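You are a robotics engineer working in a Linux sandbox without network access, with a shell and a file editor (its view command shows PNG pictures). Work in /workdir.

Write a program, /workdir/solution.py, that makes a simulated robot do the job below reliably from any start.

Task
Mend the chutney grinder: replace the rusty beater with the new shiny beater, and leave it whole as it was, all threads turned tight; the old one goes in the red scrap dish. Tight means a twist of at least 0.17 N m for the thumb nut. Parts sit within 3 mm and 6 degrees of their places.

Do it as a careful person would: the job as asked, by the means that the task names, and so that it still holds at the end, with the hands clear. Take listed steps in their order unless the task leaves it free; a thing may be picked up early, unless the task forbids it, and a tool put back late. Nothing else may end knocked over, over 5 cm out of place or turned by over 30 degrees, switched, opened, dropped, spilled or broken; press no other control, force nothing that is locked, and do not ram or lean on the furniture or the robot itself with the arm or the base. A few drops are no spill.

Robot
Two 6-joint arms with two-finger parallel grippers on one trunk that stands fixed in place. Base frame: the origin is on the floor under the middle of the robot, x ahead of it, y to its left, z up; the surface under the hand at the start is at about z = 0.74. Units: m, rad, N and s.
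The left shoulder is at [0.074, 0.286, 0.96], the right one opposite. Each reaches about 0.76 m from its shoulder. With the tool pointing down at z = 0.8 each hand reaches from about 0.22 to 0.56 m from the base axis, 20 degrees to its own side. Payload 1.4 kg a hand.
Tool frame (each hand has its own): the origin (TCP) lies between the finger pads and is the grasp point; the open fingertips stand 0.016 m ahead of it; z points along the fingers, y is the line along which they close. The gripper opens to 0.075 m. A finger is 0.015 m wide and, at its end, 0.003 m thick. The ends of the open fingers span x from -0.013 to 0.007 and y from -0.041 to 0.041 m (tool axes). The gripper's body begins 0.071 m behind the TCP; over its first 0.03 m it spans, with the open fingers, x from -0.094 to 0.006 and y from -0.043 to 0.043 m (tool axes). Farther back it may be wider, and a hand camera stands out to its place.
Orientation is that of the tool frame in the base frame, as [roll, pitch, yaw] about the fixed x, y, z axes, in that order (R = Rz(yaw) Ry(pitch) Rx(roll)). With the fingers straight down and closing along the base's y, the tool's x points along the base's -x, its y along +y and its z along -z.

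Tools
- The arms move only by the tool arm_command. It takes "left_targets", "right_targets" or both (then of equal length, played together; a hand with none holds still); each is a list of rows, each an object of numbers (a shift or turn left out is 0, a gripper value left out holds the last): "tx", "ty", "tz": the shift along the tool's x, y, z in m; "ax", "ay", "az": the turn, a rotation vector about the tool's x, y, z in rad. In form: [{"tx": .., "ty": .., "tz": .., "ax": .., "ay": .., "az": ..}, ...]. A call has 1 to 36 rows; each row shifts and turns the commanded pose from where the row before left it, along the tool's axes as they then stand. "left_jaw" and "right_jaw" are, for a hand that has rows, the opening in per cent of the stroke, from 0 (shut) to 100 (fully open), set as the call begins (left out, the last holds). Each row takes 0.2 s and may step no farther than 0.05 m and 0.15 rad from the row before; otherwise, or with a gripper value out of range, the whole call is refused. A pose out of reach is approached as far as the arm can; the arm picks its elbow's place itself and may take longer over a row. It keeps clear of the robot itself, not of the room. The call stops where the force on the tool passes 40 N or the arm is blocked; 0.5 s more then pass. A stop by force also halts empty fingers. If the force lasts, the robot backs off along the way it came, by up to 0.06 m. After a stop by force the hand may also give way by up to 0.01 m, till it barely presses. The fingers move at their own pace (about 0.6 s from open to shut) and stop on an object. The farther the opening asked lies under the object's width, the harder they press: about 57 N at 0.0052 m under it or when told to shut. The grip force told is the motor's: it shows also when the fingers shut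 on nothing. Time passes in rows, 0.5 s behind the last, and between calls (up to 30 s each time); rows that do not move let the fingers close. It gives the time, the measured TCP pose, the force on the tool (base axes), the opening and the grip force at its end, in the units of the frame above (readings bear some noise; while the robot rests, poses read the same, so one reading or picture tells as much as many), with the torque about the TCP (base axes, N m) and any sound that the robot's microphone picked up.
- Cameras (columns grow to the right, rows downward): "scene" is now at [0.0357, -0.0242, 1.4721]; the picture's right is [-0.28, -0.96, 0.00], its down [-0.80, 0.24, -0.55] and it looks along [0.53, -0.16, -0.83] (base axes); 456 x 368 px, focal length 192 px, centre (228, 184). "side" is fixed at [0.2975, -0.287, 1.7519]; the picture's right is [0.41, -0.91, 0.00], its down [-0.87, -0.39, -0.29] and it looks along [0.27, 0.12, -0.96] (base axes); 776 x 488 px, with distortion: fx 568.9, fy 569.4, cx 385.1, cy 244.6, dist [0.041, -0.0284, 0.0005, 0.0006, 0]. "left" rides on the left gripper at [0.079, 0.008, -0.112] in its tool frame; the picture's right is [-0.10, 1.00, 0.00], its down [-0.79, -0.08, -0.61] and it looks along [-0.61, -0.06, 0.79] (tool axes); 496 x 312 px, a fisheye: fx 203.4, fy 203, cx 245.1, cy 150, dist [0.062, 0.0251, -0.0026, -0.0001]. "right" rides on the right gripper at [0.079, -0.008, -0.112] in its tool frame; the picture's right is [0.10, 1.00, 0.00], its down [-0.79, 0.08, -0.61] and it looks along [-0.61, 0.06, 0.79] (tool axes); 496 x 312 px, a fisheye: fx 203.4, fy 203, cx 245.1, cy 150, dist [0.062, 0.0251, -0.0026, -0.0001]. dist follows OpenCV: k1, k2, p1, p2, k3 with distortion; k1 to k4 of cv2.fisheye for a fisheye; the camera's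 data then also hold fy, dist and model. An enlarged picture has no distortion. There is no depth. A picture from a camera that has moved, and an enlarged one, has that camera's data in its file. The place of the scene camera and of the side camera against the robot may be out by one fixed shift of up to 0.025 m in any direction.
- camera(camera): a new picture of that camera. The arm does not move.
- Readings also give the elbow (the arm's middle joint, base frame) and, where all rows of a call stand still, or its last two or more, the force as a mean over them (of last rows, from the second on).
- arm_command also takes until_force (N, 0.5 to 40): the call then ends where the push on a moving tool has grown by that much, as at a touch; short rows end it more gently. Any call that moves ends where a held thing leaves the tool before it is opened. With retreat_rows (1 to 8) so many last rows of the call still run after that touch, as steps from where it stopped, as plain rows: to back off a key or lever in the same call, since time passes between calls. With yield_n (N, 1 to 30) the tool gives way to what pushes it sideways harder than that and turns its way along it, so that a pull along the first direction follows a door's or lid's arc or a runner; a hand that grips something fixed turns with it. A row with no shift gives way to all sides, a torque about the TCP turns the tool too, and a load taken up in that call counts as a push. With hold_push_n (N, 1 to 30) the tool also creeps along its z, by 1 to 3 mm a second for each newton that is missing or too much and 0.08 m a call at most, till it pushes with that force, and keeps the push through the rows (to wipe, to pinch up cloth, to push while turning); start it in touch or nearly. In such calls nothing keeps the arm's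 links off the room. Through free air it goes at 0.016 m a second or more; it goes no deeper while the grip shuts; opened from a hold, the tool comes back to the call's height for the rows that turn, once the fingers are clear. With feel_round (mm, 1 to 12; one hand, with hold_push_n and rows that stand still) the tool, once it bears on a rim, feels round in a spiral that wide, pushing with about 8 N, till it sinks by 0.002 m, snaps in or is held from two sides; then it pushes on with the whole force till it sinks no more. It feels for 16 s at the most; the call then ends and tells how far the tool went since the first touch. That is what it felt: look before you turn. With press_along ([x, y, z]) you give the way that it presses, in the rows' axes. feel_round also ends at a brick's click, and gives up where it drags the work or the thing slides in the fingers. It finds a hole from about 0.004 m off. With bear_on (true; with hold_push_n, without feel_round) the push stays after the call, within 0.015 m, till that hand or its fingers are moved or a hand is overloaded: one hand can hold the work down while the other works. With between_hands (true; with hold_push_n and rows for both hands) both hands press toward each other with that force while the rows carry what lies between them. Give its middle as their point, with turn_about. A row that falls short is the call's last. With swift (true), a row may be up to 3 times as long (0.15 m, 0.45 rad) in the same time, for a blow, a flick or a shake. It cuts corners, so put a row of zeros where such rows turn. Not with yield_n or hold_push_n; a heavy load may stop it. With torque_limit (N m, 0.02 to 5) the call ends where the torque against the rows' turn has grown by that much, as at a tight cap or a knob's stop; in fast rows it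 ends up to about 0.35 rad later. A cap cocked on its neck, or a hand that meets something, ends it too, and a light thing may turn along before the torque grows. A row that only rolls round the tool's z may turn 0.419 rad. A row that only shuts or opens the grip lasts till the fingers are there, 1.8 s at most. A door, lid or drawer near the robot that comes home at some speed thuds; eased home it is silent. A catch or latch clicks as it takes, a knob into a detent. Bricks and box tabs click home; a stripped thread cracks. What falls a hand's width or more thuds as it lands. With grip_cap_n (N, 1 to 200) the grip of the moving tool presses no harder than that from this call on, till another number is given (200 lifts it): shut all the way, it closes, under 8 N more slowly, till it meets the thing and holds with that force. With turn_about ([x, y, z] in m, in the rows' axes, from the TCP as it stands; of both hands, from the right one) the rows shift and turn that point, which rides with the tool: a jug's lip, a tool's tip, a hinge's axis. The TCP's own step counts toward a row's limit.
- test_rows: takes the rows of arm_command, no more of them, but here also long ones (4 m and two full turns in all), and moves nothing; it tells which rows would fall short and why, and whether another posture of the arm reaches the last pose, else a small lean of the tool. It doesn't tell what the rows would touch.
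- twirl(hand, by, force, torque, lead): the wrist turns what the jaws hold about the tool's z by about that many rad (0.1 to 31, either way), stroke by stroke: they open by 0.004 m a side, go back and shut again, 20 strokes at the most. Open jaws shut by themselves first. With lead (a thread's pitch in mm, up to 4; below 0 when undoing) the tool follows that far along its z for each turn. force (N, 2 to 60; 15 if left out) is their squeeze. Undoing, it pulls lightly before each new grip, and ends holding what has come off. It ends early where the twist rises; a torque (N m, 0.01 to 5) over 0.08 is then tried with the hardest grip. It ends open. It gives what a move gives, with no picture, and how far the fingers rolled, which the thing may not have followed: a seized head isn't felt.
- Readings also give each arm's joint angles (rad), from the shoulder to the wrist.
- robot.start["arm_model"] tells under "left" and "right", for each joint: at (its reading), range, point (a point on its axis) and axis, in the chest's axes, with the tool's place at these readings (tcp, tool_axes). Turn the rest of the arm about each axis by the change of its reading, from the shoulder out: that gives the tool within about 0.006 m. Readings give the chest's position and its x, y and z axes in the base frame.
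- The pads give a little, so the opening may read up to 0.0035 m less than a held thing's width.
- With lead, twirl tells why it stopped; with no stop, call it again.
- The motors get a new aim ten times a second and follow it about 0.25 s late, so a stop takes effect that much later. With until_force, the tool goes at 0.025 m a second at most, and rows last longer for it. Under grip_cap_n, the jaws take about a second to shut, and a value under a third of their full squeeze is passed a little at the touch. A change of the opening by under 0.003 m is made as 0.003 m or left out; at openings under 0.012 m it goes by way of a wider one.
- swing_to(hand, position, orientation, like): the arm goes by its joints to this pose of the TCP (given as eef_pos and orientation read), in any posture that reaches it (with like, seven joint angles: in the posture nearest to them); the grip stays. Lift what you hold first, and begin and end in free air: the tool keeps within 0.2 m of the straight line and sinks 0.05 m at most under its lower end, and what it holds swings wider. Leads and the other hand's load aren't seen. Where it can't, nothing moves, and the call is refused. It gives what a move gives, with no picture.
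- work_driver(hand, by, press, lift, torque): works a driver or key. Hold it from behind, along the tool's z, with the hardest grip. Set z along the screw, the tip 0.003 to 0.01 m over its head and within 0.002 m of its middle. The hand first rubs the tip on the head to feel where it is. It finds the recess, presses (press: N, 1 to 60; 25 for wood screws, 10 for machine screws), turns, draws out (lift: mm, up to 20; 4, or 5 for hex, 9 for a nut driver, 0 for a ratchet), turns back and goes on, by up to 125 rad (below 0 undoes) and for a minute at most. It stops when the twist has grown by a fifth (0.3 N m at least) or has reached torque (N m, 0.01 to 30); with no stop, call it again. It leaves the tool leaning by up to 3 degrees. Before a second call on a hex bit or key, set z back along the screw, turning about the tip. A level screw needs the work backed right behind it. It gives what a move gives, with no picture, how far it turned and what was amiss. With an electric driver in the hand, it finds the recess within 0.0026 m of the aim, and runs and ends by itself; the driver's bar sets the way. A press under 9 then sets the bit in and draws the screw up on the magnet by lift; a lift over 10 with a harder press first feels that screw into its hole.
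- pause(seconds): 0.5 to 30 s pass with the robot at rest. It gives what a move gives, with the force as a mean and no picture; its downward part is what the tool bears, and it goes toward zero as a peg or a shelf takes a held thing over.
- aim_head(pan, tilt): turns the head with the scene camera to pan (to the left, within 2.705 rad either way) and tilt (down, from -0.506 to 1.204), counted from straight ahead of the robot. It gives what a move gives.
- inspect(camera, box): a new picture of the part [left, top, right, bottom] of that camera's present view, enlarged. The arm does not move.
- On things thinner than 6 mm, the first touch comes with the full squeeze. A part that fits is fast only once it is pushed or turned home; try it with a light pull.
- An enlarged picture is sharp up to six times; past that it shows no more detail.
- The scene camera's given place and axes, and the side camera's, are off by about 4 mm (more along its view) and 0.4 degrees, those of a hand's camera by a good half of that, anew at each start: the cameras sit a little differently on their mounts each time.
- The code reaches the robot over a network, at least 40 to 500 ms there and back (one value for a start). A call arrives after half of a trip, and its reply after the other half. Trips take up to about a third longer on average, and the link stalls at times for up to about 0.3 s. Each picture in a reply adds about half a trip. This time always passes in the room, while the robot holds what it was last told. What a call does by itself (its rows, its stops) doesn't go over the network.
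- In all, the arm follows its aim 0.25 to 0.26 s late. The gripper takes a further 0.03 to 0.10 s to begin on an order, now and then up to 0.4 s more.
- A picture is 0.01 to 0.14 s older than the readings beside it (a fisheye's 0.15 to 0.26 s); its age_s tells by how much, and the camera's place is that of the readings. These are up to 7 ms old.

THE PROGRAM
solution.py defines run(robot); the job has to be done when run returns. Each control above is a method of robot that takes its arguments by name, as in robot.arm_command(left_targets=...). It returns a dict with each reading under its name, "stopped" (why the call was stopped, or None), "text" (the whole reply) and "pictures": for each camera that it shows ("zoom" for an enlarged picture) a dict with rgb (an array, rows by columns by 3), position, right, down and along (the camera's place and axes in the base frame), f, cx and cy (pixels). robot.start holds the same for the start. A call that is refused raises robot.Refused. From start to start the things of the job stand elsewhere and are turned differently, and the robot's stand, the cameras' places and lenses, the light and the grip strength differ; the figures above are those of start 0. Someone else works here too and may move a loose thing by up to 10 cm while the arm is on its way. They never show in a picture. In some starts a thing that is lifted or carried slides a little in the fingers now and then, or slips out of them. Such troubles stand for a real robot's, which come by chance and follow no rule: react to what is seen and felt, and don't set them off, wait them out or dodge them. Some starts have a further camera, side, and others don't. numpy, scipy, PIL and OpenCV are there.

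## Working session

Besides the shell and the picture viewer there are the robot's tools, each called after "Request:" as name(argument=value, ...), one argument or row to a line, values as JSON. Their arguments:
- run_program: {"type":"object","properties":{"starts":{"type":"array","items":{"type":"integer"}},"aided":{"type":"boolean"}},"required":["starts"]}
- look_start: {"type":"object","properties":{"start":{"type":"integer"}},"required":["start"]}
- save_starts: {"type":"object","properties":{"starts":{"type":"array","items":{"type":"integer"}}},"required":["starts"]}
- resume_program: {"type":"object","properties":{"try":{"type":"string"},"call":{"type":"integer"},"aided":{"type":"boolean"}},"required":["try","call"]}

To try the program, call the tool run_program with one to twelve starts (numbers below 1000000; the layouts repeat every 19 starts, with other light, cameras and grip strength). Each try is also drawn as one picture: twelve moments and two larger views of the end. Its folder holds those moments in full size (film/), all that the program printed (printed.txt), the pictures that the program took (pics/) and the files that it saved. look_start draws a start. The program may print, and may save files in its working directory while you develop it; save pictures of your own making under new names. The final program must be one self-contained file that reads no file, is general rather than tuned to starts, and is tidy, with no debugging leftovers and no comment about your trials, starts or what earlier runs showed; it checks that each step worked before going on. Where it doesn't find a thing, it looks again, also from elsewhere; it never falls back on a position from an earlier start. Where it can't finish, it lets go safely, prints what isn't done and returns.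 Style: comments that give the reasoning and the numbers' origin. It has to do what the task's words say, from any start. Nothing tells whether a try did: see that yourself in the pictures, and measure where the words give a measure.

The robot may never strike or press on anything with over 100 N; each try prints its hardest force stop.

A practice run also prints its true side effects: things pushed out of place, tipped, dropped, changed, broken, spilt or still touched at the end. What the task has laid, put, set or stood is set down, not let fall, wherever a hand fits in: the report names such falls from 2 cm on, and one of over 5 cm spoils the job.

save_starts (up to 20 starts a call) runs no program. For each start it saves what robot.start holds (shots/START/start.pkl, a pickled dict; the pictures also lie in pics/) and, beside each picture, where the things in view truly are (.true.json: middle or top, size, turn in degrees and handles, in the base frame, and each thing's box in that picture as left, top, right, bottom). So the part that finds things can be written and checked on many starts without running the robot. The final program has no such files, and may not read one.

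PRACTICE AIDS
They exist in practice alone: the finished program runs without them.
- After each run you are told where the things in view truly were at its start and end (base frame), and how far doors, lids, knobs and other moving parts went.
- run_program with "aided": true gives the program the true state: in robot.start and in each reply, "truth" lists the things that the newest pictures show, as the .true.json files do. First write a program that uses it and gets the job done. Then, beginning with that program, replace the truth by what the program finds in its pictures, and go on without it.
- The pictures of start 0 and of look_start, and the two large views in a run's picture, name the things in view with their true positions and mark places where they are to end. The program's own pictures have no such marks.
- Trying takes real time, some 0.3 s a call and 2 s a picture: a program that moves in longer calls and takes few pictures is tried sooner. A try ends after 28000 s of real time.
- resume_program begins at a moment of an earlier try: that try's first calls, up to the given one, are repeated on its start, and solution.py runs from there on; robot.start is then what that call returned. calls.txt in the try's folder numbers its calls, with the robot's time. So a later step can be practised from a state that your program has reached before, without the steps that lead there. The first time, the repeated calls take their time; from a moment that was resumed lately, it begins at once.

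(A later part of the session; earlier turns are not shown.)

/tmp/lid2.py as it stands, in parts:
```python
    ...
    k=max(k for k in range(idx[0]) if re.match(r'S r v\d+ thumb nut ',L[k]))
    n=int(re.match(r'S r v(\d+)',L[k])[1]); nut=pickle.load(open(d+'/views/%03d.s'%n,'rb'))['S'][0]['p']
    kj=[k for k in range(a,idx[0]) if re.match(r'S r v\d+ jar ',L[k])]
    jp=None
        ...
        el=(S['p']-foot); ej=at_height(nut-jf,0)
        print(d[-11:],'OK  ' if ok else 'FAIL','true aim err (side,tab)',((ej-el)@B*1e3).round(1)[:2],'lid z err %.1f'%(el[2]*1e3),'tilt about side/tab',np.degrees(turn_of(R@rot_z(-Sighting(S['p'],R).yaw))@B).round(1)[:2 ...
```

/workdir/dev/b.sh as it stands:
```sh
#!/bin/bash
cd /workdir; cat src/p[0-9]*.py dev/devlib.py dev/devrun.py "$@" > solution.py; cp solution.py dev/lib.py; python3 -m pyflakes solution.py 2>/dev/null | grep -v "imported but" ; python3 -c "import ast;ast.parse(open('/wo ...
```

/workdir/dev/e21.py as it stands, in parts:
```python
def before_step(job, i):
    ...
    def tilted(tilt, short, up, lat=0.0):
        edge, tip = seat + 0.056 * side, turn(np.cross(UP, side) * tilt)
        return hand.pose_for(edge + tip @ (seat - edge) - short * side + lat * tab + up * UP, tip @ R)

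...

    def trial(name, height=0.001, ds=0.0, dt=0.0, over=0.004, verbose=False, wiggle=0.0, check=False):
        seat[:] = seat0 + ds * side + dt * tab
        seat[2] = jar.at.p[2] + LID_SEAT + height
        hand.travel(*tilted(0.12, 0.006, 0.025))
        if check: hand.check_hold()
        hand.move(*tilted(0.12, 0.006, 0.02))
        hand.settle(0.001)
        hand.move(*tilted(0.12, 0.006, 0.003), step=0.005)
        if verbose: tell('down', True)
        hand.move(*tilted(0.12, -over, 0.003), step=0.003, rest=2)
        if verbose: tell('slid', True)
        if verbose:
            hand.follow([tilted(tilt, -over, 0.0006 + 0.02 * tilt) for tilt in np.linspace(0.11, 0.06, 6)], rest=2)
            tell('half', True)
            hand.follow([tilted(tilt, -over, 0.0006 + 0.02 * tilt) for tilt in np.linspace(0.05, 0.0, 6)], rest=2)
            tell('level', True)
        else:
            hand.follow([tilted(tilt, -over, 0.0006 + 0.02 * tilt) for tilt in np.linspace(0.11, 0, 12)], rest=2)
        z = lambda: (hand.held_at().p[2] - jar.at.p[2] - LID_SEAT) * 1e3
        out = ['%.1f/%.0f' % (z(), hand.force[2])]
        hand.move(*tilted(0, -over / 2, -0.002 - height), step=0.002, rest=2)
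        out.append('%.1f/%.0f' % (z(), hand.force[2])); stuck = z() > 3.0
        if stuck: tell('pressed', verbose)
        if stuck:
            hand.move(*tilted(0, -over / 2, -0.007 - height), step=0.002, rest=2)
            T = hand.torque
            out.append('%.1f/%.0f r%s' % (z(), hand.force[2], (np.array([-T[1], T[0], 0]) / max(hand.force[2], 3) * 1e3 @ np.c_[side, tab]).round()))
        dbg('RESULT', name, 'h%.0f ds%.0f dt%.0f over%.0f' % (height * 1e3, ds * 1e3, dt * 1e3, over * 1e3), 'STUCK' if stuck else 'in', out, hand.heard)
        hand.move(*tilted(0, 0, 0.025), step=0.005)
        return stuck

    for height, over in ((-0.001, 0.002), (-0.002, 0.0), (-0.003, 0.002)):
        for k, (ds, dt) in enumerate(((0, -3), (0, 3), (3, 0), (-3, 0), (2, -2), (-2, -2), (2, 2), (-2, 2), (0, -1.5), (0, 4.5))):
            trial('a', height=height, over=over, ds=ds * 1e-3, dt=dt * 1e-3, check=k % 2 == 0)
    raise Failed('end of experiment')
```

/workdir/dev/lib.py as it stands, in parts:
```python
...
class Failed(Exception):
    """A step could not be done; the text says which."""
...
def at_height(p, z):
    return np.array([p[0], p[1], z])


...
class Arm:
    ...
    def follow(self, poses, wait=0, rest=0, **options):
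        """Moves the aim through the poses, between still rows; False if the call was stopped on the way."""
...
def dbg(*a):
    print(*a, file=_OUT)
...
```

```bash
cd /workdir && python3 - <<'EOF'
s=open('/tmp/lid2.py').read()
s=s.replace("'rb'))['S'][0]['p']\n    for i in idx[:3]","'rb'))['S'][0]; jp=jp['p']+jp['R'][:,2]*0.109\n    for i in idx[:1]")
s=s.replace("'jar-nut',None if jp is None else ((jp-nut)@B*1e3).round(1)[:2], 'jar tilt',J['tilt']","'by rim',((at_height(jp-jf,0)-el)@B*1e3).round(1)[:2],'z %.1f'%((jp[2]-0.849-el[2])*1e3)")
open('/tmp/lid3.py','w').write(s)
s=open('dev/e21.py').read()
s=s.replace("check=False):","check=False, T0=0.12, S0=0.006):").replace("tilted(0.12, 0.006,","tilted(T0, S0,").replace("tilted(0.12, -over","tilted(T0, -over")
s=s.replace("hand.follow([tilted(tilt, -over, 0.0006 + 0.02 * tilt) for tilt in np.linspace(0.11, 0, 12)], rest=2)","hand.follow([tilted(T0 * u, -over, 0.0006 + 0.0024 * u) for u in np.linspace(0.93, 0, 14)], rest=2)")
s=s.replace("dbg('RESULT', name,","dbg('RESULT', T0, S0,")
a=s.index("    for height, over in ((-0.001");b=s.index("    raise Failed('end")
s=s[:a]+'''    for height, over, T0, S0 in ((-0.001, 0.003, 0.25, 0.007), (-0.002, 0.004, 0.35, 0.008)):
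        for k, (ds, dt) in enumerate(((0, -3), (0, 4.5), (3, 0), (-3, 0), (2, -2), (-2, -2), (-2, 3), (0, -1.5), (0, 0), (3, -4))):
            trial('a', height=height, over=over, ds=ds * 1e-3, dt=dt * 1e-3, check=k % 2 == 0, T0=T0, S0=S0)
    for ds, dt in ((0, 0), (0, -2), (2, -2), (-2, -2)):
        trial('a', height=0.001, over=0.003, ds=ds * 1e-3, dt=dt * 1e-3, check=True, T0=0.25, S0=0.007)
'''+s[b:]
open('dev/e22.py','w').write(s)
EOF
python3 /tmp/lid3.py 046 | cut -c1-60,110-; dev/b.sh dev/e22.py
```

```text
046_start41 OK   true aim err (side,tab) [ 0.9 -1.4] lid z e 0.2 -1.5] z 0.1
046_start42 OK   true aim err (side,tab) [1.2 0.2] lid z err.5 -0.2] z -0.4
046_start43 OK   true aim err (side,tab) [-0.1  0.4] lid z e-0.6 -0.5] z 0.1
046_start44 OK   true aim err (side,tab) [0.7 0.1] lid z err.1 -0.7] z 0.2
046_start45 OK   true aim err (side,tab) [ 1.  -0.8] lid z e-0.  -1.7] z 0.0
046_start46 FAIL true aim err (side,tab) [ 1.5 -1.1] lid z e 1.  -0.8] z -0.5
046_start47 FAIL true aim err (side,tab) [ 1.1 -0.6] lid z e-0.1  0.1] z 0.0
046_start48 OK   true aim err (side,tab) [0.9 1.2] lid z err.3 -0.6] z -0.7
046_start49 OK   true aim err (side,tab) [1.3 0. ] lid z err.6 -0.1] z -0.7
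046_start50 OK   true aim err (side,tab) [ 0.5 -0.2] lid z e-1.   0.2] z 0.3
046_start51 OK   true aim err (side,tab) [ 1.9 -2.1] lid z e 1.3 -2.2] z -0.5
```

Request:
resume_program(
  try="046_start47",
  call=398,
  aided=true,
)

```text
start 47: the program ran to its end; ended at 1503 s after 309 calls; force stops 0; side effects: none; picture: runs/049_start47/film.png
truly, at the start (base frame, m): chutney jar middle [0.411, -0.027, 0.795], turned -22.0 degrees; shiny beater middle [0.643, -0.168, 0.749], turned 109.0 degrees; thumb nut middle [0.39, -0.018, 0.827], turned -22.0 degrees; chutney jar lid middle [0.406, -0.025, 0.864], turned -22.0 degrees; rusty beater middle [0.39, -0.018, 0.799], turned -22.0 degrees; scrap dish top [0.746, -0.33, 0.744], turned -19.0 degrees; brass tray middle [0.448, -0.333, 0.748], turned -90.0 degrees; filter lid middle [0.373, 0.262, 0.753], turned -90.0 degrees; filter pot middle [0.473, 0.257, 0.775], turned -90.0 degrees; pressing disc middle [0.378, 0.362, 0.769], turned -90.0 degrees; pierced cup middle [0.473, 0.362, 0.773], turned -90.0 degrees
truly, at the end (base frame, m): chutney jar middle [0.399, -0.078, 0.795], turned 133.0 degrees; shiny beater middle [0.415, -0.095, 0.799], turned 134.0 degrees; sealing collar middle [0.415, -0.095, 0.813], turned 107.0 degrees; thumb nut middle [0.415, -0.095, 0.827], turned -138.0 degrees; chutney jar lid middle [0.417, -0.366, 0.764], turned -155.0 degrees; rusty beater middle [0.752, -0.33, 0.753], turned 90.0 degrees; scrap dish top [0.746, -0.33, 0.744], turned -19.0 degrees; pressing disc middle [0.378, 0.362, 0.769], turned -90.0 degrees; filter lid middle [0.373, 0.262, 0.753], turned -90.0 degrees; brass tray middle [0.448, -0.333, 0.748], turned -90.0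 degrees; filter pot middle [0.473, 0.257, 0.775], turned -90.0 degrees; pierced cup middle [0.473, 0.362, 0.773], turned -90.0 degrees; red gift box right inner wall middle [0.443, 0.568, 0.741], turned to 0.0 degrees (shut 90.0, open 0.0); red gift box right wall top middle [0.443, 0.605, 0.741], turned to 0.0 degrees (shut 90.0, open 0.0); red gift box right front ear middle [0.354, 0.655, 0.741], turned to -0.0 degrees (shut 90.0, open 0.0)
truly, parts that move: red gift box right inner wall turns from 90 (shut) to 0 (open) degrees: 0 at the start, 0 to 0 on the way, 0 at the end; red gift box right wall top turns from 90 (shut) to 0 (open) degrees: 0 at the start, 0 to 0 on the way, 0 at the end; red gift box right front ear turns from 90 (shut) to 0 (open) degrees: -0 at the start, -0 to -0 on the way, -0 at the end
failed at shut the lid File "solution.py", line 2132, in run
    try: globals().get("before_step", lambda *a: 0)(job, i); job.attempt(step)
         ~~~~~~~~~~~~~~~~~~~~~~~~~~~~~~~~~~~~~~~~~~^^^^^^^^
  File "solution.py", line 2198, in before_step
    raise Failed('end of experiment')
<run_path>.Failed: end of experiment
```

```bash
cd /workdir; grep -E "^(X|RESULT)" runs/049_start47/out.txt | sed 's/  */ /g; s/\[ /[/g' | cut -c1-120; awk '/^RESULT 0.25 0.007 h-1 ds0 dt-2 /,/^RESULT 0.25 0.007 h-1 ds0 dt0/' runs/049_start47/out.txt | sed 's/fit \[\([0-9.]*\)[^]]*\]/f\1/; s/  */ /g; s/\[ /[/g' | grep -v swing | cut -c1-150 | tail -10
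```

```text
X pressed lid-jar(side,tab) [1.7 -3.1] lid z 7.0 tilt 1 yaw 134.0 | jar [0.4, -0.077, 0.795] 134.0 0
RESULT 0.25 0.007 h-1 ds0 dt-3 over3 STUCK ['5.1/9', '4.7/12', '3.0/19 r[26. -40.]'] 
RESULT 0.25 0.007 h-1 ds0 dt5 over3 in ['1.6/3', '0.7/3'] 
X pressed lid-jar(side,tab) [2.2 -2.5] lid z 6.0 tilt 1 yaw 134.0 | jar [0.4, -0.077, 0.795] 134.0 0
RESULT 0.25 0.007 h-1 ds3 dt0 over3 STUCK ['5.0/9', '4.6/10', '2.3/20 r[36. -37.]'] 
X pressed lid-jar(side,tab) [1.1 -2.3] lid z 5.0 tilt 1 yaw 134.0 | jar [0.4, -0.077, 0.795] 134.0 0
RESULT 0.25 0.007 h-1 ds-3 dt0 over3 STUCK ['4.1/7', '3.7/9', '2.0/19 r[19. -38.]'] 
X pressed lid-jar(side,tab) [1.5 -3. ] lid z 7.0 tilt 1 yaw 134.0 | jar [0.4, -0.077, 0.795] 134.0 0
RESULT 0.25 0.007 h-1 ds2 dt-2 over3 STUCK ['5.3/9', '4.9/12', '2.9/20 r[35. -36.]'] 
X pressed lid-jar(side,tab) [0.3 -3.1] lid z 5.0 tilt 2 yaw 134.0 | jar [0.4, -0.077, 0.795] 134.0 0
RESULT 0.25 0.007 h-1 ds-2 dt-2 over3 STUCK ['4.3/8', '3.2/10', '2.1/19 r[24. -39.]'] 
RESULT 0.25 0.007 h-1 ds-2 dt3 over3 in ['1.5/2', '1.1/3'] 
X pressed lid-jar(side,tab) [1.6 -3. ] lid z 7.0 tilt 1 yaw 134.0 | jar [0.4, -0.077, 0.795] 134.0 0
RESULT 0.25 0.007 h-1 ds0 dt-2 over3 STUCK ['5.6/9', '5.2/10', '2.5/19 r[37. -40.]'] 
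X pressed lid-jar(side,tab) [2.4 -2.4] lid z 6.0 tilt 1 yaw 134.0 | jar [0.4, -0.077, 0.795] 134.0 0
RESULT 0.25 0.007 h-1 ds0 dt0 over3 STUCK ['5.4/9', '4.5/10', '3.2/19 r[35. -40.]'] 
X pressed lid-jar(side,tab) [2.3 -5.1] lid z 7.0 tilt 2 yaw 134.0 | jar [0.4, -0.077, 0.795] 134.0 0
RESULT 0.25 0.007 h-1 ds3 dt-4 over3 STUCK ['6.1/8', '5.9/9', '4.1/20 r[50. -24.]'] 
X pressed lid-jar(side,tab) [1.7 -4.5] lid z 7.0 tilt 1 yaw 133.0 | jar [0.4, -0.077, 0.795] 134.0 0
RESULT 0.35 0.008 h-2 ds0 dt-3 over4 STUCK ['5.7/10', '5.2/12', '3.5/19 r[36. -40.]'] 
RESULT 0.35 0.008 h-2 ds0 dt5 over4 in ['2.1/4', '1.6/5'] 
RESULT 0.35 0.008 h-2 ds3 dt0 over4 in ['2.1/2', '1.4/1'] 
X pressed lid-jar(side,tab) [-0.4 -2.4] lid z 6.0 tilt 0 yaw 134.0 | jar [0.399, -0.078, 0.795] 134.0 0
RESULT 0.35 0.008 h-2 ds-3 dt0 over4 STUCK ['4.6/8', '4.6/9', '3.1/15 r[31. -42.]'] 
X pressed lid-jar(side,tab) [1.6 -4.5] lid z 7.0 tilt 1 yaw 133.0 | jar [0.399, -0.078, 0.795] 134.0 0
RESULT 0.35 0.008 h-2 ds2 dt-2 over4 STUCK ['5.7/9', '5.5/10', '3.7/19 r[36. -39.]'] 
X pressed lid-jar(side,tab) [0.4 -4.4] lid z 6.0 tilt 1 yaw 133.0 | jar [0.399, -0.078, 0.795] 134.0 0
RESULT 0.35 0.008 h-2 ds-2 dt-2 over4 STUCK ['4.6/8', '4.3/9', '3.1/17 r[39. -40.]'] 
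RESULT 0.35 0.008 h-2 ds-2 dt3 over4 in ['1.0/2', '0.5/3'] 
RESULT 0.35 0.008 h-2 ds0 dt-2 over4 in ['1.6/2', '1.6/1'] 
RESULT 0.35 0.008 h-2 ds0 dt0 over4 in ['1.2/2', '1.3/2'] 
X pressed lid-jar(side,tab) [1.9 -5.2] lid z 8.0 tilt 1 yaw 134.0 | jar [0.399, -0.078, 0.795] 133.0 0
RESULT 0.35 0.008 h-2 ds3 dt-4 over4 STUCK ['6.0/11', '5.5/11', '3.5/18 r[27. -41.]'] 
X pressed lid-jar(side,tab) [2.1 -2.5] lid z 6.0 tilt 0 yaw 134.0 | jar [0.399, -0.078, 0.795] 133.0 0
RESULT 0.25 0.007 h1 ds0 dt0 over3 STUCK ['5.8/4', '4.7/10', '3.0/17 r[48. -30.]'] 
X pressed lid-jar(side,tab) [1.5 -4.5] lid z 7.0 tilt 0 yaw 133.0 | jar [0.399, -0.078, 0.795] 133.0 0
RESULT 0.25 0.007 h1 ds0 dt-2 over3 STUCK ['6.0/7', '5.3/11', '2.9/18 r[39. -41.]'] 
X pressed lid-jar(side,tab) [2. -5.3] lid z 7.0 tilt 0 yaw 134.0 | jar [0.399, -0.078, 0.795] 133.0 0
RESULT 0.25 0.007 h1 ds2 dt-2 over3 STUCK ['6.2/5', '5.2/9', '3.4/18 r[37. -34.]'] 
X pressed lid-jar(side,tab) [-0.1 -4.6] lid z 7.0 tilt 0 yaw 134.0 | jar [0.399, -0.078, 0.795] 133.0 0
RESULT 0.25 0.007 h1 ds-2 dt-2 over3 STUCK ['5.9/5', '5.0/9', '3.4/15 r[12. -45.]'] 
 . r t1128.1 n2 [0.4126 -0.0924 0.915 ] e [1.1 -0.2 0.2] [-0.5 -0.1 -0.4] F [-3.4 -0.5 -1.8] T [-0.08 0. -0.01] w 0.0133 g 58.0 
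 . r t1129.5 n2 [0.4123 -0.0915 0.9152] e [0.8 0.8 0.3] [-0.5 -0.2 -0.3] F [-0.5 -0.1 -0.2] T [-0.03 -0.02 0. ] w 0.0133 g 58.1 
 . r t1130.9 n2 [0.4107 -0.0926 0.9137] e [-0.8 -0.3 -1.2] [-0.6 0.1 -0.4] F [3.3 0.7 0.1] T [-0.02 -0.01 -0.02] w 0.0133 g 58.3 
 . r t1132.7 n4 [0.41 -0.0933 0.8991] e [-1.4 -1. 1.2] [-0.5 -0.1 -0.4] F [2. 1.3 0.7] T [-0.07 0.04 -0.01] w 0.0133 g 57.5 
 . r t1134.9 n6 [0.4051 -0.0968 0.8976] e [0.8 2.4 -0.2] [0.1 -0.3 -0.5] F [5. 2.7 -0.1] T [-0.05 0.05 -0.05] w 0.0133 g 58.3 
 . r t1139.0 n16 [0.4131 -0.09 0.8884] e [1. 1.5 5.8] [1. -0.5 0.2] F [-0.4 -0.8 8.6] T [-0.39 -0.09 0.03] w 0.0133 g 57.8 
 . r t1140.8 n4 [0.4131 -0.09 0.8875] e [-0.1 0.6 6.5] [0.6 -0.3 0.1] F [-3. -2.3 9.7] T [-0.53 -0.08 0.05] w 0.0133 g 57.8 
X pressed lid-jar(side,tab) [2.4 -2.4] lid z 6.0 tilt 1 yaw 134.0 | jar [0.4, -0.077, 0.795] 134.0 0
 . r t1143.4 n5 [0.4129 -0.09 0.8862] e [-0.3 0.6 10.2] [0.6 -0.3 -0.2] F [2.4 0.9 18.8] T [-0.99 -0.05 0.04] w 0.0133 g 58.5 
RESULT 0.25 0.007 h-1 ds0 dt0 over3 STUCK ['5.4/9', '4.5/10', '3.2/19 r[35. -40.]'] 
```

```bash
cd /workdir && ls && wc -l src/* && cat src/p8_job.py
```

```text
dev
pics
runs
shots
solution.py
src
start0
tab.py
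    15 src/head.txt
   184 src/p1_geom.py
   196 src/p2_calib.py
   233 src/p3_arm.py
   225 src/p4_sight.py
    75 src/p5_shapes.py
   483 src/p6_bench.py
    40 src/p7_moves.py
   586 src/p8_job.py
    13 src/p9_run.py
  2050 total
# ---------------------------------------------------------------- the job

WORK_YAW = np.radians(133)      # at work, the jar's handle points to the left arm
HANDLE_WIDTH = 0.021
PITCH, NUT_TURNS = 0.00125, 6   # the stud is M8, with 7.5 mm of thread in the nut
LEANS = (0.2, 0.0, 0.35, 0.5, 0.6, 0.7, 0.75, 0.8, 0.85, 0.9, 0.95)


def handle_yaw(yaw):
    """Counted so that the handle swings round by the robot's side, where nothing stands."""
    return wrap(yaw + 1.9) - 1.9


class Job:
    """The jar is light and loose, so the left hand holds its handle while the right one does the work."""

    def __init__(self, robot):
        self.bench = Bench()
        self.left, self.right = (Hand(robot, hand, self.bench) for hand in ("left", "right"))
        self.home = None        # where the jar stood
        self.views = []         # the right hand's pictures of the whole bench
        self.undone = 0.0       # turns by which the nut stands off its seat

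    def steps(self):
        bench = self.bench
        return [("look round", self.look_round),
                ("lay the shiny beater ready", self.lay_new_beater_ready),
                ("bring the jar between the hands", self.bring_jar),
                ("hold the jar", self.hold_jar),
                ("take off the lid", lambda: self.put_on_tray(bench.lid)),
                ("take off the thumb nut", lambda: self.put_on_tray(bench.nut)),
                ("take off the collar", lambda: self.put_on_tray(bench.collar)),
                ("put the rusty beater in the scrap dish", self.scrap_old_beater),
                ("fit the shiny beater", self.fit_new_beater),
                ("fit the collar", lambda: self.fit(bench.collar, bench.new, np.mean(self.free_yaws) + 0.5)),
                ("screw on the thumb nut", self.screw_on_nut),
                ("tighten the thumb nut", self.tighten_nut),
                ("shut the lid", self.shut_lid),
                ("put the jar back", self.put_jar_back)]

    def attempt(self, step):
        """Does a step; where a part slips out of the fingers, finds it and begins the step again."""
        for _ in range(4):
            try:
                return step()
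            except Slipped as slip:
                dbg("NOTE", slip)  # DEV
                self.find_fallen(slip.part)
        raise Failed("the part keeps slipping out of the fingers")

    def find_fallen(self, part):
        hand, stud, below = self.right, self.bench.stud, part.at
        hand.grip(part.width + 0.016)
        hand.rise(0.04)
        part.lost = True
        if self.bench.holder and flat_distance(below.p, stud.at.p) < 0.07:
            part.put(stud.at.p + self.seat(part) * UP, below.R, in_jar=True)
            if hand.view(part, 0.01):
                return
            part.put(below.p, below.R)
        hand.find(part)

    def let_go_safely(self):
        """After a failure: sets down what the right hand holds, frees the jar and takes both hands away."""
        hand = self.right

        def set_down():
            if hand.held and not hand.held.in_jar:
                hand.set_down(self.on_tray, self.bench.tray)

        def draw_back():
            hand.held = None
            hand.grip(min(hand.width + 0.016, 0.075))
            hand.rise(0.05)

        for move in (set_down, draw_back, self.release_jar, hand.park):
            try:
                move()
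            except (Failed, hand.robot.Refused) as trouble:
                print("While letting go:", trouble)

    # ------------------------------------------------------------ getting ready

    def look_round(self):
        """Where a round of pictures doesn't show enough, the next is taken from higher up, looking farther out."""
        for hand in (self.right, self.left):
            hand.swing(hand.parked, down(0.0))
        for farther in (0.0, 0.15):
            with suppress(Failed):
                return self.take_stock(farther)
        self.take_stock(0.3)

    def take_stock(self, farther):
        """Fits both arms' errors and finds the jar, the tray and the dish."""
        bench, views = self.bench, {}
        for hand in (self.left, self.right):
            views[hand] = hand.survey(farther)
            agreeing = hand.errors.fit(views[hand])
            dbg("calibration", hand.hand, agreeing, np.degrees(hand.errors.x[:6]).round(2), hand.errors.x[6:].round(4))  # DEV
            hand.aim_here()
            hand.swing(hand.parked, down(0.0))
            if agreeing < 500:
                raise Failed(f"the {hand.hand} hand's pictures don't show enough to place it by")
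        # The arms' frames are out by some millimetres in height, and the trunk leans by about a degree.
        # The tray's wide rim tells what is level and how high the table is; the left hand, which
        # hardly sees the tray, takes its height from the jar.
        tray = self.spot(bench.tray, views[self.right], 0.03)
        for hand, foot in ((self.right, tray.p), (self.left, self.spot(bench.jar, views[self.left], 0.03).p)):
            hand.errors.level(foot, tray.R[:, 2])
            hand.aim_here()
            for view in views[hand]:
                hand.errors.place(view)
        self.views = views[self.right]
        for thing in (bench.jar, bench.tray, bench.dish):
            thing.at = self.spot(thing, self.views, 0.002)
            thing.at.p[2] = TABLE_Z
        bench.limit = bench.tray.at.p[1] - 0.12

    def spot(self, thing, views, tilt):
        """Finds a large thing anywhere on the bench, from the survey's pictures."""
        sightings = locate(thing, views, np.array([0.55, -0.15, TABLE_Z]), 0.25, [0.005] * 3 + [tilt, tilt, 0.1])
        log_sighting(self.right, thing, None, sightings)  # DEV
        if sightings[0].fit < SURE:
            raise Failed(f"the {thing.name} is nowhere to be seen")
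        return sightings[0]

    def on_tray(self):
        """Plans to set the held part on the tray, as near to its own place there as there is room."""
        bench, hand = self.bench, self.right
        part, tray, others, plans = hand.held, bench.tray.at, bench.lying_besides(hand.held), []
        offset = {bench.lid: (0.0, -0.04), bench.nut: (-0.085, 0.07), bench.collar: (-0.04, 0.07)}.get(part, (0.04, 0.06))
        for x, y in product(np.arange(-6, 7) * 0.015, repeat=2):
            p = at_height(tray.p[:2] + offset + (x, y), TABLE_Z + FLOOR)
            if bench.lies_in(bench.tray, p, 0.018 + min(part.radius, 0.05)) and all(
                    room_between(p + part.outline, other.placed_posts()) > 0.012 for other in others):
                for roll in np.arange(-3, 4) * 0.3:
                    # The part is turned about the upright so that the hand stands at this roll.
                    yaw = hand.azimuth(p) + roll - yaw_of(hand.hold.R.T)
                    plans.append(Plan(6 * np.hypot(x, y) + 0.1 * abs(roll), *hand.pose_for(p, rot_z(yaw)), None))
        return hand.best_of(plans, part.width + 0.016)

    def pick_anyhow(self, part):
        hand = self.right
        if part.in_jar:
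            self.take_out(part)
        elif hand.grasp(part, lambda: hand.plan_grasp(part, LEANS)):
            hand.rise(0.02, step=0.007)
        else:
            raise Failed(f"the {part.name} lies out of reach")

    def put_on_tray(self, part):
        self.pick_anyhow(part)
        self.right.set_down(self.on_tray, self.bench.tray)

    def lay_new_beater_ready(self):
        """It lies so far off that the hand must lean to reach it; from the tray it can be taken upright."""
        hand, bench, new = self.right, self.bench, self.bench.new
        if new.at is None:
            sheet = Sheet((0.4, bench.limit), (0.85, 0.2), 0.002)
            guesses = [guess for guess in search(BEATER, self.views, sheet, TABLE_Z, count=200)
                       if bench.level(guess.p) == TABLE_Z and room_between(guess.p[None], bench.posts()) > 0.025]
            log_sighting(hand, new, None, guesses[:4])  # DEV
            new.at = guesses[0] if guesses else bench.dish.at       # only where the search begins
            hand.find(new)
        self.put_on_tray(new)

    def come_over_fin(self, grip):
        """Goes to just over the lid's fin, as this hand's own camera shows it. False if the grip can't reach it."""
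        hand, jar = grip.hand, self.bench.jar
        (self.left if hand is self.right else self.right).park()
        for _ in range(3):
            before = jar.at
            if grip.margin(before.p, before.yaw) < 0:
                break
            hand.travel(*hand.above(*grip.pose(before.p, before.yaw), 0.045), 0.04)
            if not hand.sight(jar, 0.03):
                hand.find(jar)
            elif flat_distance(jar.at.p, before.p) < 0.02 and abs(wrap(jar.at.yaw - before.yaw)) < 0.15:
                return True
        return False

    def slide_jar(self, goal, goal_yaw):
        jar = self.bench.jar
        for _ in range(10):
            start, yaw = at_height(jar.at.p, 0), handle_yaw(jar.at.yaw)
            if flat_distance(start, goal) < 0.015 and abs(yaw - handle_yaw(goal_yaw)) < 0.12:
                return
            grip, end, end_yaw = plan_slide((self.right, self.left), (start, yaw), (at_height(goal, 0), handle_yaw(goal_yaw)))
            dbg("jar move", grip.hand.hand, False, grip.flip, grip.lean, start, yaw, "->", end, end_yaw)  # DEV
            if self.come_over_fin(grip):
                self.slide_once(grip, end, end_yaw)
        raise Failed("the jar doesn't slide to where it should")

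    def slide_once(self, grip, end, end_yaw):
        """Takes the fin and slides the jar toward that place and turn, as far as the joints allow."""
        hand, jar = grip.hand, self.bench.jar
        start, yaw = at_height(jar.at.p, 0), handle_yaw(jar.at.yaw)
        n = int(max(abs(end_yaw - yaw) / 0.08, flat_distance(start, end) / 0.008)) + 2
        way = [(start + (end - start) * share, yaw + (end_yaw - yaw) * share) for share in np.arange(n + 1) / n]
        way = list(takewhile(lambda station: grip.margin(*station) > 0, way))
        if len(way) < 3:
            return
        poses = [grip.pose(*station) for station in way]
        hand.move(*hand.above(*poses[0], 0.025))
        if hand.move(*poses[0], step=0.008, rest=1):
            hand.settle(0.001, tries=3)
            if abs(hand.grip(0) - self.bench.lid.width) < 0.003:
                self.home = self.home or jar.at
                # Taking most of the jar's weight lets it slide without tipping; lifting it would pull the lid off.
                hand.follow([(p + 0.002 * UP, R) for p, R in poses] + poses[-1:], rest=1)
                p, R = hand.pose()
                jar.at = Sighting(at_height(way[-1][0] + p - poses[-1][0], TABLE_Z), rot_z(yaw_of(R) - grip.flip))
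        hand.grip(0.04)
        hand.rise(0.045)
        if not hand.sight(jar, 0.03):
            hand.find(jar)

    @property
    def work_place(self):
        """The tray lies at the bench's front edge, and the jar's foot must stay on the bench."""
        tray = self.bench.tray.at.p
        return np.array([max(0.41, tray[0] - 0.045), max(-0.09, tray[1] + 0.22), 0])

    def bring_jar(self):
        self.slide_jar(self.work_place, WORK_YAW)

    def hold_jar(self):
        """The left hand takes the handle almost level, which leaves the room over the jar free."""
        hand, bench, jar = self.left, self.bench, self.bench.jar
        for _ in range(4):
            self.right.park()
            if not (hand.overlook(jar.at.p + LID_SEAT * UP, 0.07) and hand.sight(jar, 0.03)):
                hand.find(jar)
            if flat_distance(jar.at.p, self.work_place) > 0.03 or abs(wrap(jar.at.yaw - WORK_YAW)) > 0.2:
                self.bring_jar()
                continue
            p, R = at_height(jar.at.p + 0.11 * heading(jar.at.yaw), 0.82), down(jar.at.yaw + np.pi, 1.2)
            hand.travel(p + 0.065 * UP, R, 0.05)
            if hand.move(p, R, step=0.01, rest=1):
                hand.settle(0.0015, tries=3)
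                if abs(hand.grip(0) - HANDLE_WIDTH) < 0.003:
                    outline = (p + np.r_[body_points(hand.width), finger_points(hand.width)] @ R.T - jar.at.p) @ jar.at.R
                    bench.holder = Thing("left hand", None, [(x, y, 0.004, z) for x, y, z in outline])
                    bench.holder.at = jar.at
                    return self.look_into_jar()
                hand.grip(0.05)
            hand.rise(0.065)
        raise Failed("the left hand gets no hold of the jar's handle")

    def hover_over_jar(self):
        """From here the right hand's camera has the held jar's rim and handle in full view."""
        jar = self.bench.jar.at
        p, R = grasp_pose(jar.p + (LID_SEAT + self.bench.lid.grip) * UP, jar.yaw + np.pi, 0)
        self.right.travel(*self.right.above(p, R, 0.04), 0.03)

    def look_into_jar(self):
        """The two arms' frames differ by up to 2 cm, so the right hand places the held jar for itself."""
        hand, bench, jar = self.right, self.bench, self.bench.jar
        self.hover_over_jar()
        if not hand.sight(jar, 0.03):
            hand.find(jar)
        bench.holder.at, bench.stud.at = jar.at, Sighting(jar.at.p + STUD_FOOT * UP, np.eye(3))
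        jar.reshape(OPEN_JAR, OPEN_JAR_POSTS)       # from here on the lid counts as a part by itself
        for part in (bench.lid, bench.nut, bench.collar, bench.old):
            part.put(bench.stud.at.p + self.seat(part) * UP, rot_z(jar.at.yaw), in_jar=True)

    def look_at_handle(self):
        """Working the nut turns the held jar by some degrees, and the beater and the lid line up with its handle."""
        hand, jar = self.right, self.bench.jar.at
        middle = jar.p + LID_SEAT * UP + 0.03 * heading(jar.yaw)
        starts = [Sighting(jar.p, rot_z(jar.yaw + off)) for off in np.arange(-6, 7) * 0.035]
        self.hover_over_jar()
        for bearing in (0.6, 0.0, -0.6):
            view = hand.look(middle, 0.1)
            found = strongest(refine(OPEN_JAR, [view], start, [0.004] * 5 + [0.1], 0.006) for start in starts)
            log_sighting(hand, self.bench.jar, view, [found])  # DEV
            if found.fit > SURE:
                jar.R = rot_z(found.yaw)
                return
            hand.overlook(middle, 0.08, bearing)

    def release_jar(self):
        if self.bench.holder:
            self.bench.holder = None
            self.left.grip(0.05)
            self.left.rise(0.07, step=0.012)
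            self.left.park()

    # ------------------------------------------------------------ taking apart

    def seat(self, part):
        """How high over the flange the part's foot is when it is in the jar."""
        bench = self.bench
        return {bench.collar: BEATER_HEIGHT, bench.nut: BEATER_HEIGHT + COLLAR_HEIGHT + PITCH * self.undone,
                bench.lid: LID_SEAT - STUD_FOOT}.get(part, 0.0)

    @property
    def free_yaws(self):
        """The yaws at which the right hand's broad side stays clear of the left hand."""
        yaw = wrap(self.bench.jar.at.yaw - WORK_YAW) + WORK_YAW
        return yaw - 3.65, yaw - 1.0

    def take_out(self, part):
        """Takes a part from its place in the jar and lifts it clear."""
        hand, bench = self.right, self.bench
        if part is bench.lid:
            self.pull_lid()
        elif part is bench.nut:
            self.unscrew_nut()
        else:
            self.grasp_on_stud(part, lambda: hand.plan_grasp(part, (part.lean,), self.free_yaws, 0))
            self.lift_off_stud()

    def pull_lid(self):
        hand, lid, yaw = self.right, self.bench.lid, self.bench.jar.at.yaw
        if not hand.grasp(lid, lambda: hand.plan_grasp(lid, (lid.lean,), (yaw + 2.6, yaw + 3.7))):
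            raise Failed("the lid is out of reach")
        for _ in range(10):
            hand.rise(0.003, rest=1)
            if "pop" in hand.heard:
                break
        if not hand.rise(0.015, step=0.005, rest=2) or hand.force[2] < -8:
            hand.move(*hand.pose_for(lid.at.p, lid.at.R), step=0.005)
            raise Failed("the lid doesn't come off")
        lid.in_jar = False

    def grasp_on_stud(self, part, planner):
        part.put(self.bench.stud.at.p + self.seat(part) * UP, part.at.R, in_jar=True)
        if not self.right.grasp(part, planner):
            raise Failed(f"there is no way to take hold of the {part.name}")

    def lift_off_stud(self):
        hand = self.right
        if not hand.rise(self.bench.stud.at.p[2] + STUD_HEIGHT + 0.01 - hand.held_at().p[2], step=0.006):
            raise Failed(f"the {hand.held.name} sticks on the stud")
        hand.held.in_jar = False

    def nut_pose(self, yaw):
        return grasp_pose(self.bench.nut.at.p + self.bench.nut.grip * UP, yaw, 0.0)

    def grasp_nut(self, yaw):
        nut = self.bench.nut
        self.grasp_on_stud(nut, lambda: Plan(0, *self.nut_pose(yaw), (nut.at.p, nut.width)))

    def nut_is_free(self):
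        """Pulls at the nut. In free air the motors read 4 N at most; on its thread it lifts the jar."""
        hand, p = self.right, self.right.p
        for _ in range(4):
            hand.move(hand.p + 0.004 * UP, rest=2)
            if hand.force[2] < -6.5:
                hand.move(p, step=0.005)
                return False
        self.undone, self.bench.nut.in_jar = NUT_TURNS, False
        return True

    def unscrew_nut(self):
        hand, nut, (first, last) = self.right, self.bench.nut, self.free_yaws
        self.grasp_nut(first)
        for stroke in range(1, 25):
            self.undone += (last - first) / (2 * np.pi)
            nut.at.p[2] += PITCH * (last - first) / (2 * np.pi)
            hand.move(*self.nut_pose(last), angle=0.14)
            if self.undone > NUT_TURNS - 1.5 and self.nut_is_free():
                return
            self.regrip_nut(first, look=stroke % 4 == 0)
        raise Failed("the thumb nut doesn't come off")

    def regrip_nut(self, yaw, look):
        hand, nut = self.right, self.bench.nut
        hand.held = None
        hand.move(*self.nut_pose(yaw), angle=0.14, jaw=nut.width + 0.014, wait=2)
        if look:
            hand.reset()
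            if hand.sight(nut, 0.005):
                hand.move(*self.nut_pose(yaw))
        if abs(hand.grip(0) - nut.width) > 0.002:
            hand.grip(nut.width + 0.014)
            hand.rise(0.04)
            return self.grasp_nut(yaw)
        p, R = hand.pose()
        hand.held, hand.hold = nut, Sighting((nut.at.p - p) @ R * [1, 0, 1], R.T)

    def into_dish(self):
        """Plans to set the held beater in the dish. Leaning further for reach lets one blade touch first."""
        hand, dish, plans = self.right, self.bench.dish.at, []
        outline, azimuth = hand.held.outline, hand.azimuth(dish.p)
        for roll, lean, short in product(np.arange(-6, 7) * 0.1, np.arange(0.2, 1.11, 0.05), (0, 0.005, 0.01, 0.015)):
            R = down(azimuth + roll, lean) @ hand.hold.R
            rise = -(outline @ R[2]).min()
            p = at_height(dish.p - short * heading(azimuth), TABLE_Z + FLOOR + rise)
            if np.abs((p + outline @ R.T - dish.p) @ dish.R)[:, :2].max() < 0.043:
                plans.append(Plan(25 * rise + 10 * short, *hand.pose_for(p, R), rise))
        return hand.best_of(plans, hand.held.width + 0.016)

    def scrap_old_beater(self):
        hand, bench, old, dish = self.right, self.bench, self.bench.old, self.bench.dish
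        for _ in range(3):
            self.pick_anyhow(old)
            if not (hand.overlook(dish.at.p, dish.radius) and hand.sight(dish, 0.03)):
                hand.find(dish)
            hand.set_down(self.into_dish, dish)
            if not hand.sight(old, 0.03):
                hand.find(old)
            if bench.lies_in(dish, old.at.p, 0.025):
                return
        raise Failed("the rusty beater doesn't stay in the dish")

    # ------------------------------------------------------------ putting together

    def take_to_fit(self, part):
        """Takes the part with the hand at the lean that it needs in the jar, if need be by way of the tray."""
        hand = self.right
        if part.in_jar:
            return self.take_out(part)
        for _ in range(2):
            if hand.grasp(part, lambda: hand.plan_grasp(part, (part.lean,), dearest=0)):
                return hand.rise(0.02, step=0.007)
            self.put_on_tray(part)
        raise Failed(f"there is no way to take hold of the {part.name}")

    def take_anew(self, part):
        """For a part that has slid too far in the fingers."""
        self.right.set_down(self.on_tray, self.bench.tray)
        self.take_to_fit(part)

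    def seated(self, yaw):
        """The hand's pose with the held part in its place. A round part is turned so that the hand
        stands at the yaw; the beater is turned to it itself, or half a turn on."""
        hand, part = self.right, self.right.held
        to_hand = yaw_of(hand.hold.R.T)
        if isinstance(part, Beater):
            yaw += np.pi * (abs(wrap(yaw + to_hand - np.mean(self.free_yaws))) > np.pi / 2)
        else:
            yaw -= to_hand
        return hand.pose_for(self.bench.stud.at.p + self.seat(part) * UP, rot_z(yaw))

    def offer(self, part, under, yaws):
        """Brings the held part to 5 mm over the stud's tip, having looked at both. False if the part
        sits so badly in the fingers that the hand has no room to seat it at these yaws."""
        hand = self.right
        tip = (STUD_HEIGHT - self.seat(part)) * UP
        p, R = self.seated(yaws[0])
        hand.travel(p + tip + 0.035 * UP + R @ (0, 0.018, 0), R)       # from here the part doesn't hide the stud
        if not hand.sight(under, 0.008) and not hand.view(under, 0.015):
            raise Failed(f"the {under.name} is not in its place")
        if not hand.check_hold():
            return False
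        poses = [self.seated(yaw) for yaw in yaws]
        dbg("NOTE room", min(hand.margin(*pose) for pose in poses), hand.clearance(poses, hand.width + 0.016, touching=True))  # DEV
        if min(hand.margin(*pose) for pose in poses) < 0 or hand.clearance(poses, hand.width + 0.016) < -0.002:
            return False
        p, R = poses[0]
        hand.move(p + tip + 0.025 * UP, R)
        hand.move(p + tip + 0.006 * UP, R, step=0.008, rest=1)
        hand.settle(0.0007, upright=False)
        return True

    def fit(self, part, under, yaw):
        """Slides the beater or the collar down the stud."""
        hand, stud = self.right, self.bench.stud
        self.take_to_fit(part)
        for tries in range(6):
            if not self.offer(part, under, [yaw]):
                self.take_anew(part)
                continue
            (p, R), tip = self.seated(yaw), stud.at.p[2] + STUD_HEIGHT
            part.in_jar = True
            hand.move(hand.p - 0.015 * UP, step=0.003, rest=2)
            if hand.held_at().p[2] < tip - 0.004 and hand.move(p - 0.002 * UP, R, step=0.005, rest=2):
                if hand.pose()[0][2] < p[2] + 0.003:
                    hand.let_go(in_jar=True)
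                    part.at.p = stud.at.p + self.seat(part) * UP
                    hand.rise(tip + 0.03 - hand.p[2])
                    return
            self.lift_off_stud()
            if tries % 2:
                self.take_anew(part)
        raise Failed(f"the {part.name} doesn't go onto the stud")

    def fit_new_beater(self):
        """The low blades lie along the handle, as the old ones did; the nut will drag them back by a degree."""
        self.look_at_handle()
        self.fit(self.bench.new, self.bench.stud, self.bench.jar.at.yaw + 0.02)

    def start_nut(self):
        """Sets the nut on the stud and turns it till the thread holds it."""
        hand, bench, nut, (last, first) = self.right, self.bench, self.bench.nut, self.free_yaws
        self.take_to_fit(nut)
        yaws = np.linspace(first, last, 20)
        for tries in range(6):
            if not self.offer(nut, bench.collar, yaws):
                self.take_anew(nut)
                continue
            # Aiming 3 mm under the thread's start presses the nut on with some 10 N, so that it bites.
            poses = [(p - 0.003 * UP, R) for p, R in map(self.seated, yaws)]
            hand.move(*poses[0], step=0.003, rest=1)
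            hand.follow(poses[1:])
            nut.put(at_height(bench.stud.at.p, hand.held_at().p[2]), np.eye(3), in_jar=True)
            hand.move(at_height(hand.p, hand.pose()[0][2]))
            if not self.nut_is_free():
                return
            if tries % 2:
                self.take_anew(nut)
        raise Failed("the thumb nut doesn't take the thread")

    def screw_on_nut(self):
        hand, nut, (last, first) = self.right, self.bench.nut, self.free_yaws
        self.start_nut()
        for stroke in range(25):
            self.regrip_nut(first, look=stroke % 4 == 0)
            self.undone -= (first - last) / (2 * np.pi)
            nut.at.p[2] -= PITCH * (first - last) / (2 * np.pi)
            if not hand.move(*self.nut_pose(last), angle=0.14, torque_limit=0.15):
                if nut.at.p[2] < self.bench.stud.at.p[2] + BEATER_HEIGHT + COLLAR_HEIGHT + 0.003:
                    self.undone = 0.0
                    return
        raise Failed("the thumb nut doesn't come down on the collar")

    def tighten_nut(self):
        """Turns on in small steps to twice the 0.17 N m asked, for the wrist's friction blurs the reading."""
        hand, (last, first) = self.right, self.free_yaws
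        if not hand.held:
            self.grasp_nut(first)
        hand.held = None
        hand.move(*self.nut_pose(first), angle=0.14, jaw=self.bench.nut.width + 0.014, wait=2)
        friction = []
        for i in range(1, 5):
            hand.move(*self.nut_pose(first - 0.05 * i), rest=3)
            friction.append(hand.torque[2])
        friction, most = max(friction), 0
        self.regrip_nut(first - 0.2, look=False)
        for yaw in np.arange(first - 0.2, last, -0.04):
            hand.move(*self.nut_pose(yaw), rest=2)
            most = max(most, hand.torque[2] - friction)
            if most > 0.35:
                break
        dbg("twist", most, friction)  # DEV
        hand.let_go(in_jar=True)
        hand.rise(0.04)
        if not hand.sight(self.bench.nut, 0.005):
            hand.find(self.bench.nut)
        if most < 0.2:
            raise Failed("the thumb nut doesn't get tight")

    def shut_lid(self):
        """The lid's plug fits closely and cocks if set straight, so one edge goes in first."""
        hand, bench, lid, jar = self.right, self.bench, self.bench.lid, self.bench.jar
        self.look_at_handle()
        self.take_to_fit(lid)
        seat, R = bench.stud.at.p.copy(), rot_z(jar.at.yaw)     # the tab goes over the handle
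        side = R[:, 1]      # the edge nearest to the arm, so that the tilt adds to its reach

        def tilted(tilt, short, up):
            edge, tip = seat + 0.056 * side, turn(np.cross(UP, side) * tilt)
            return hand.pose_for(edge + tip @ (seat - edge) - short * side + up * UP, tip @ R)

        for height in (0.001, 0.003, -0.001, 0.001):
            seat[2] = jar.at.p[2] + LID_SEAT + height
            hand.travel(*tilted(0.12, 0.006, 0.025))
            hand.check_hold()
            hand.move(*tilted(0.12, 0.006, 0.02))
            hand.settle(0.001)
            hand.move(*tilted(0.12, 0.006, 0.003), step=0.005)
            hand.move(*tilted(0.12, -0.004, 0.003), step=0.003, rest=2)
            hand.follow([tilted(tilt, -0.004, 0.0006 + 0.02 * tilt) for tilt in np.linspace(0.11, 0, 12)], rest=2)
            for depth in np.arange(1, 6) * 0.003:
                if "snap" in hand.heard or not hand.move(*tilted(0, -0.002, -depth), step=0.002, rest=2):
                    break
            if "snap" in hand.heard:
                hand.move(at_height(hand.p, hand.pose()[0][2]))
                hand.let_go(in_jar=True)
                hand.rise(0.045)
                jar.reshape(CLOSED_JAR, CLOSED_JAR_POSTS)
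                if not hand.sight(jar):
                    raise Failed("the lid doesn't sit on the jar")
                return
            hand.move(*tilted(0, 0, 0.025), step=0.005)
        raise Failed("the lid doesn't snap shut")

    def put_jar_back(self):
        self.release_jar()
        self.slide_jar(self.home.p, self.home.yaw)
        for hand in (self.left, self.right):
            hand.park()
```

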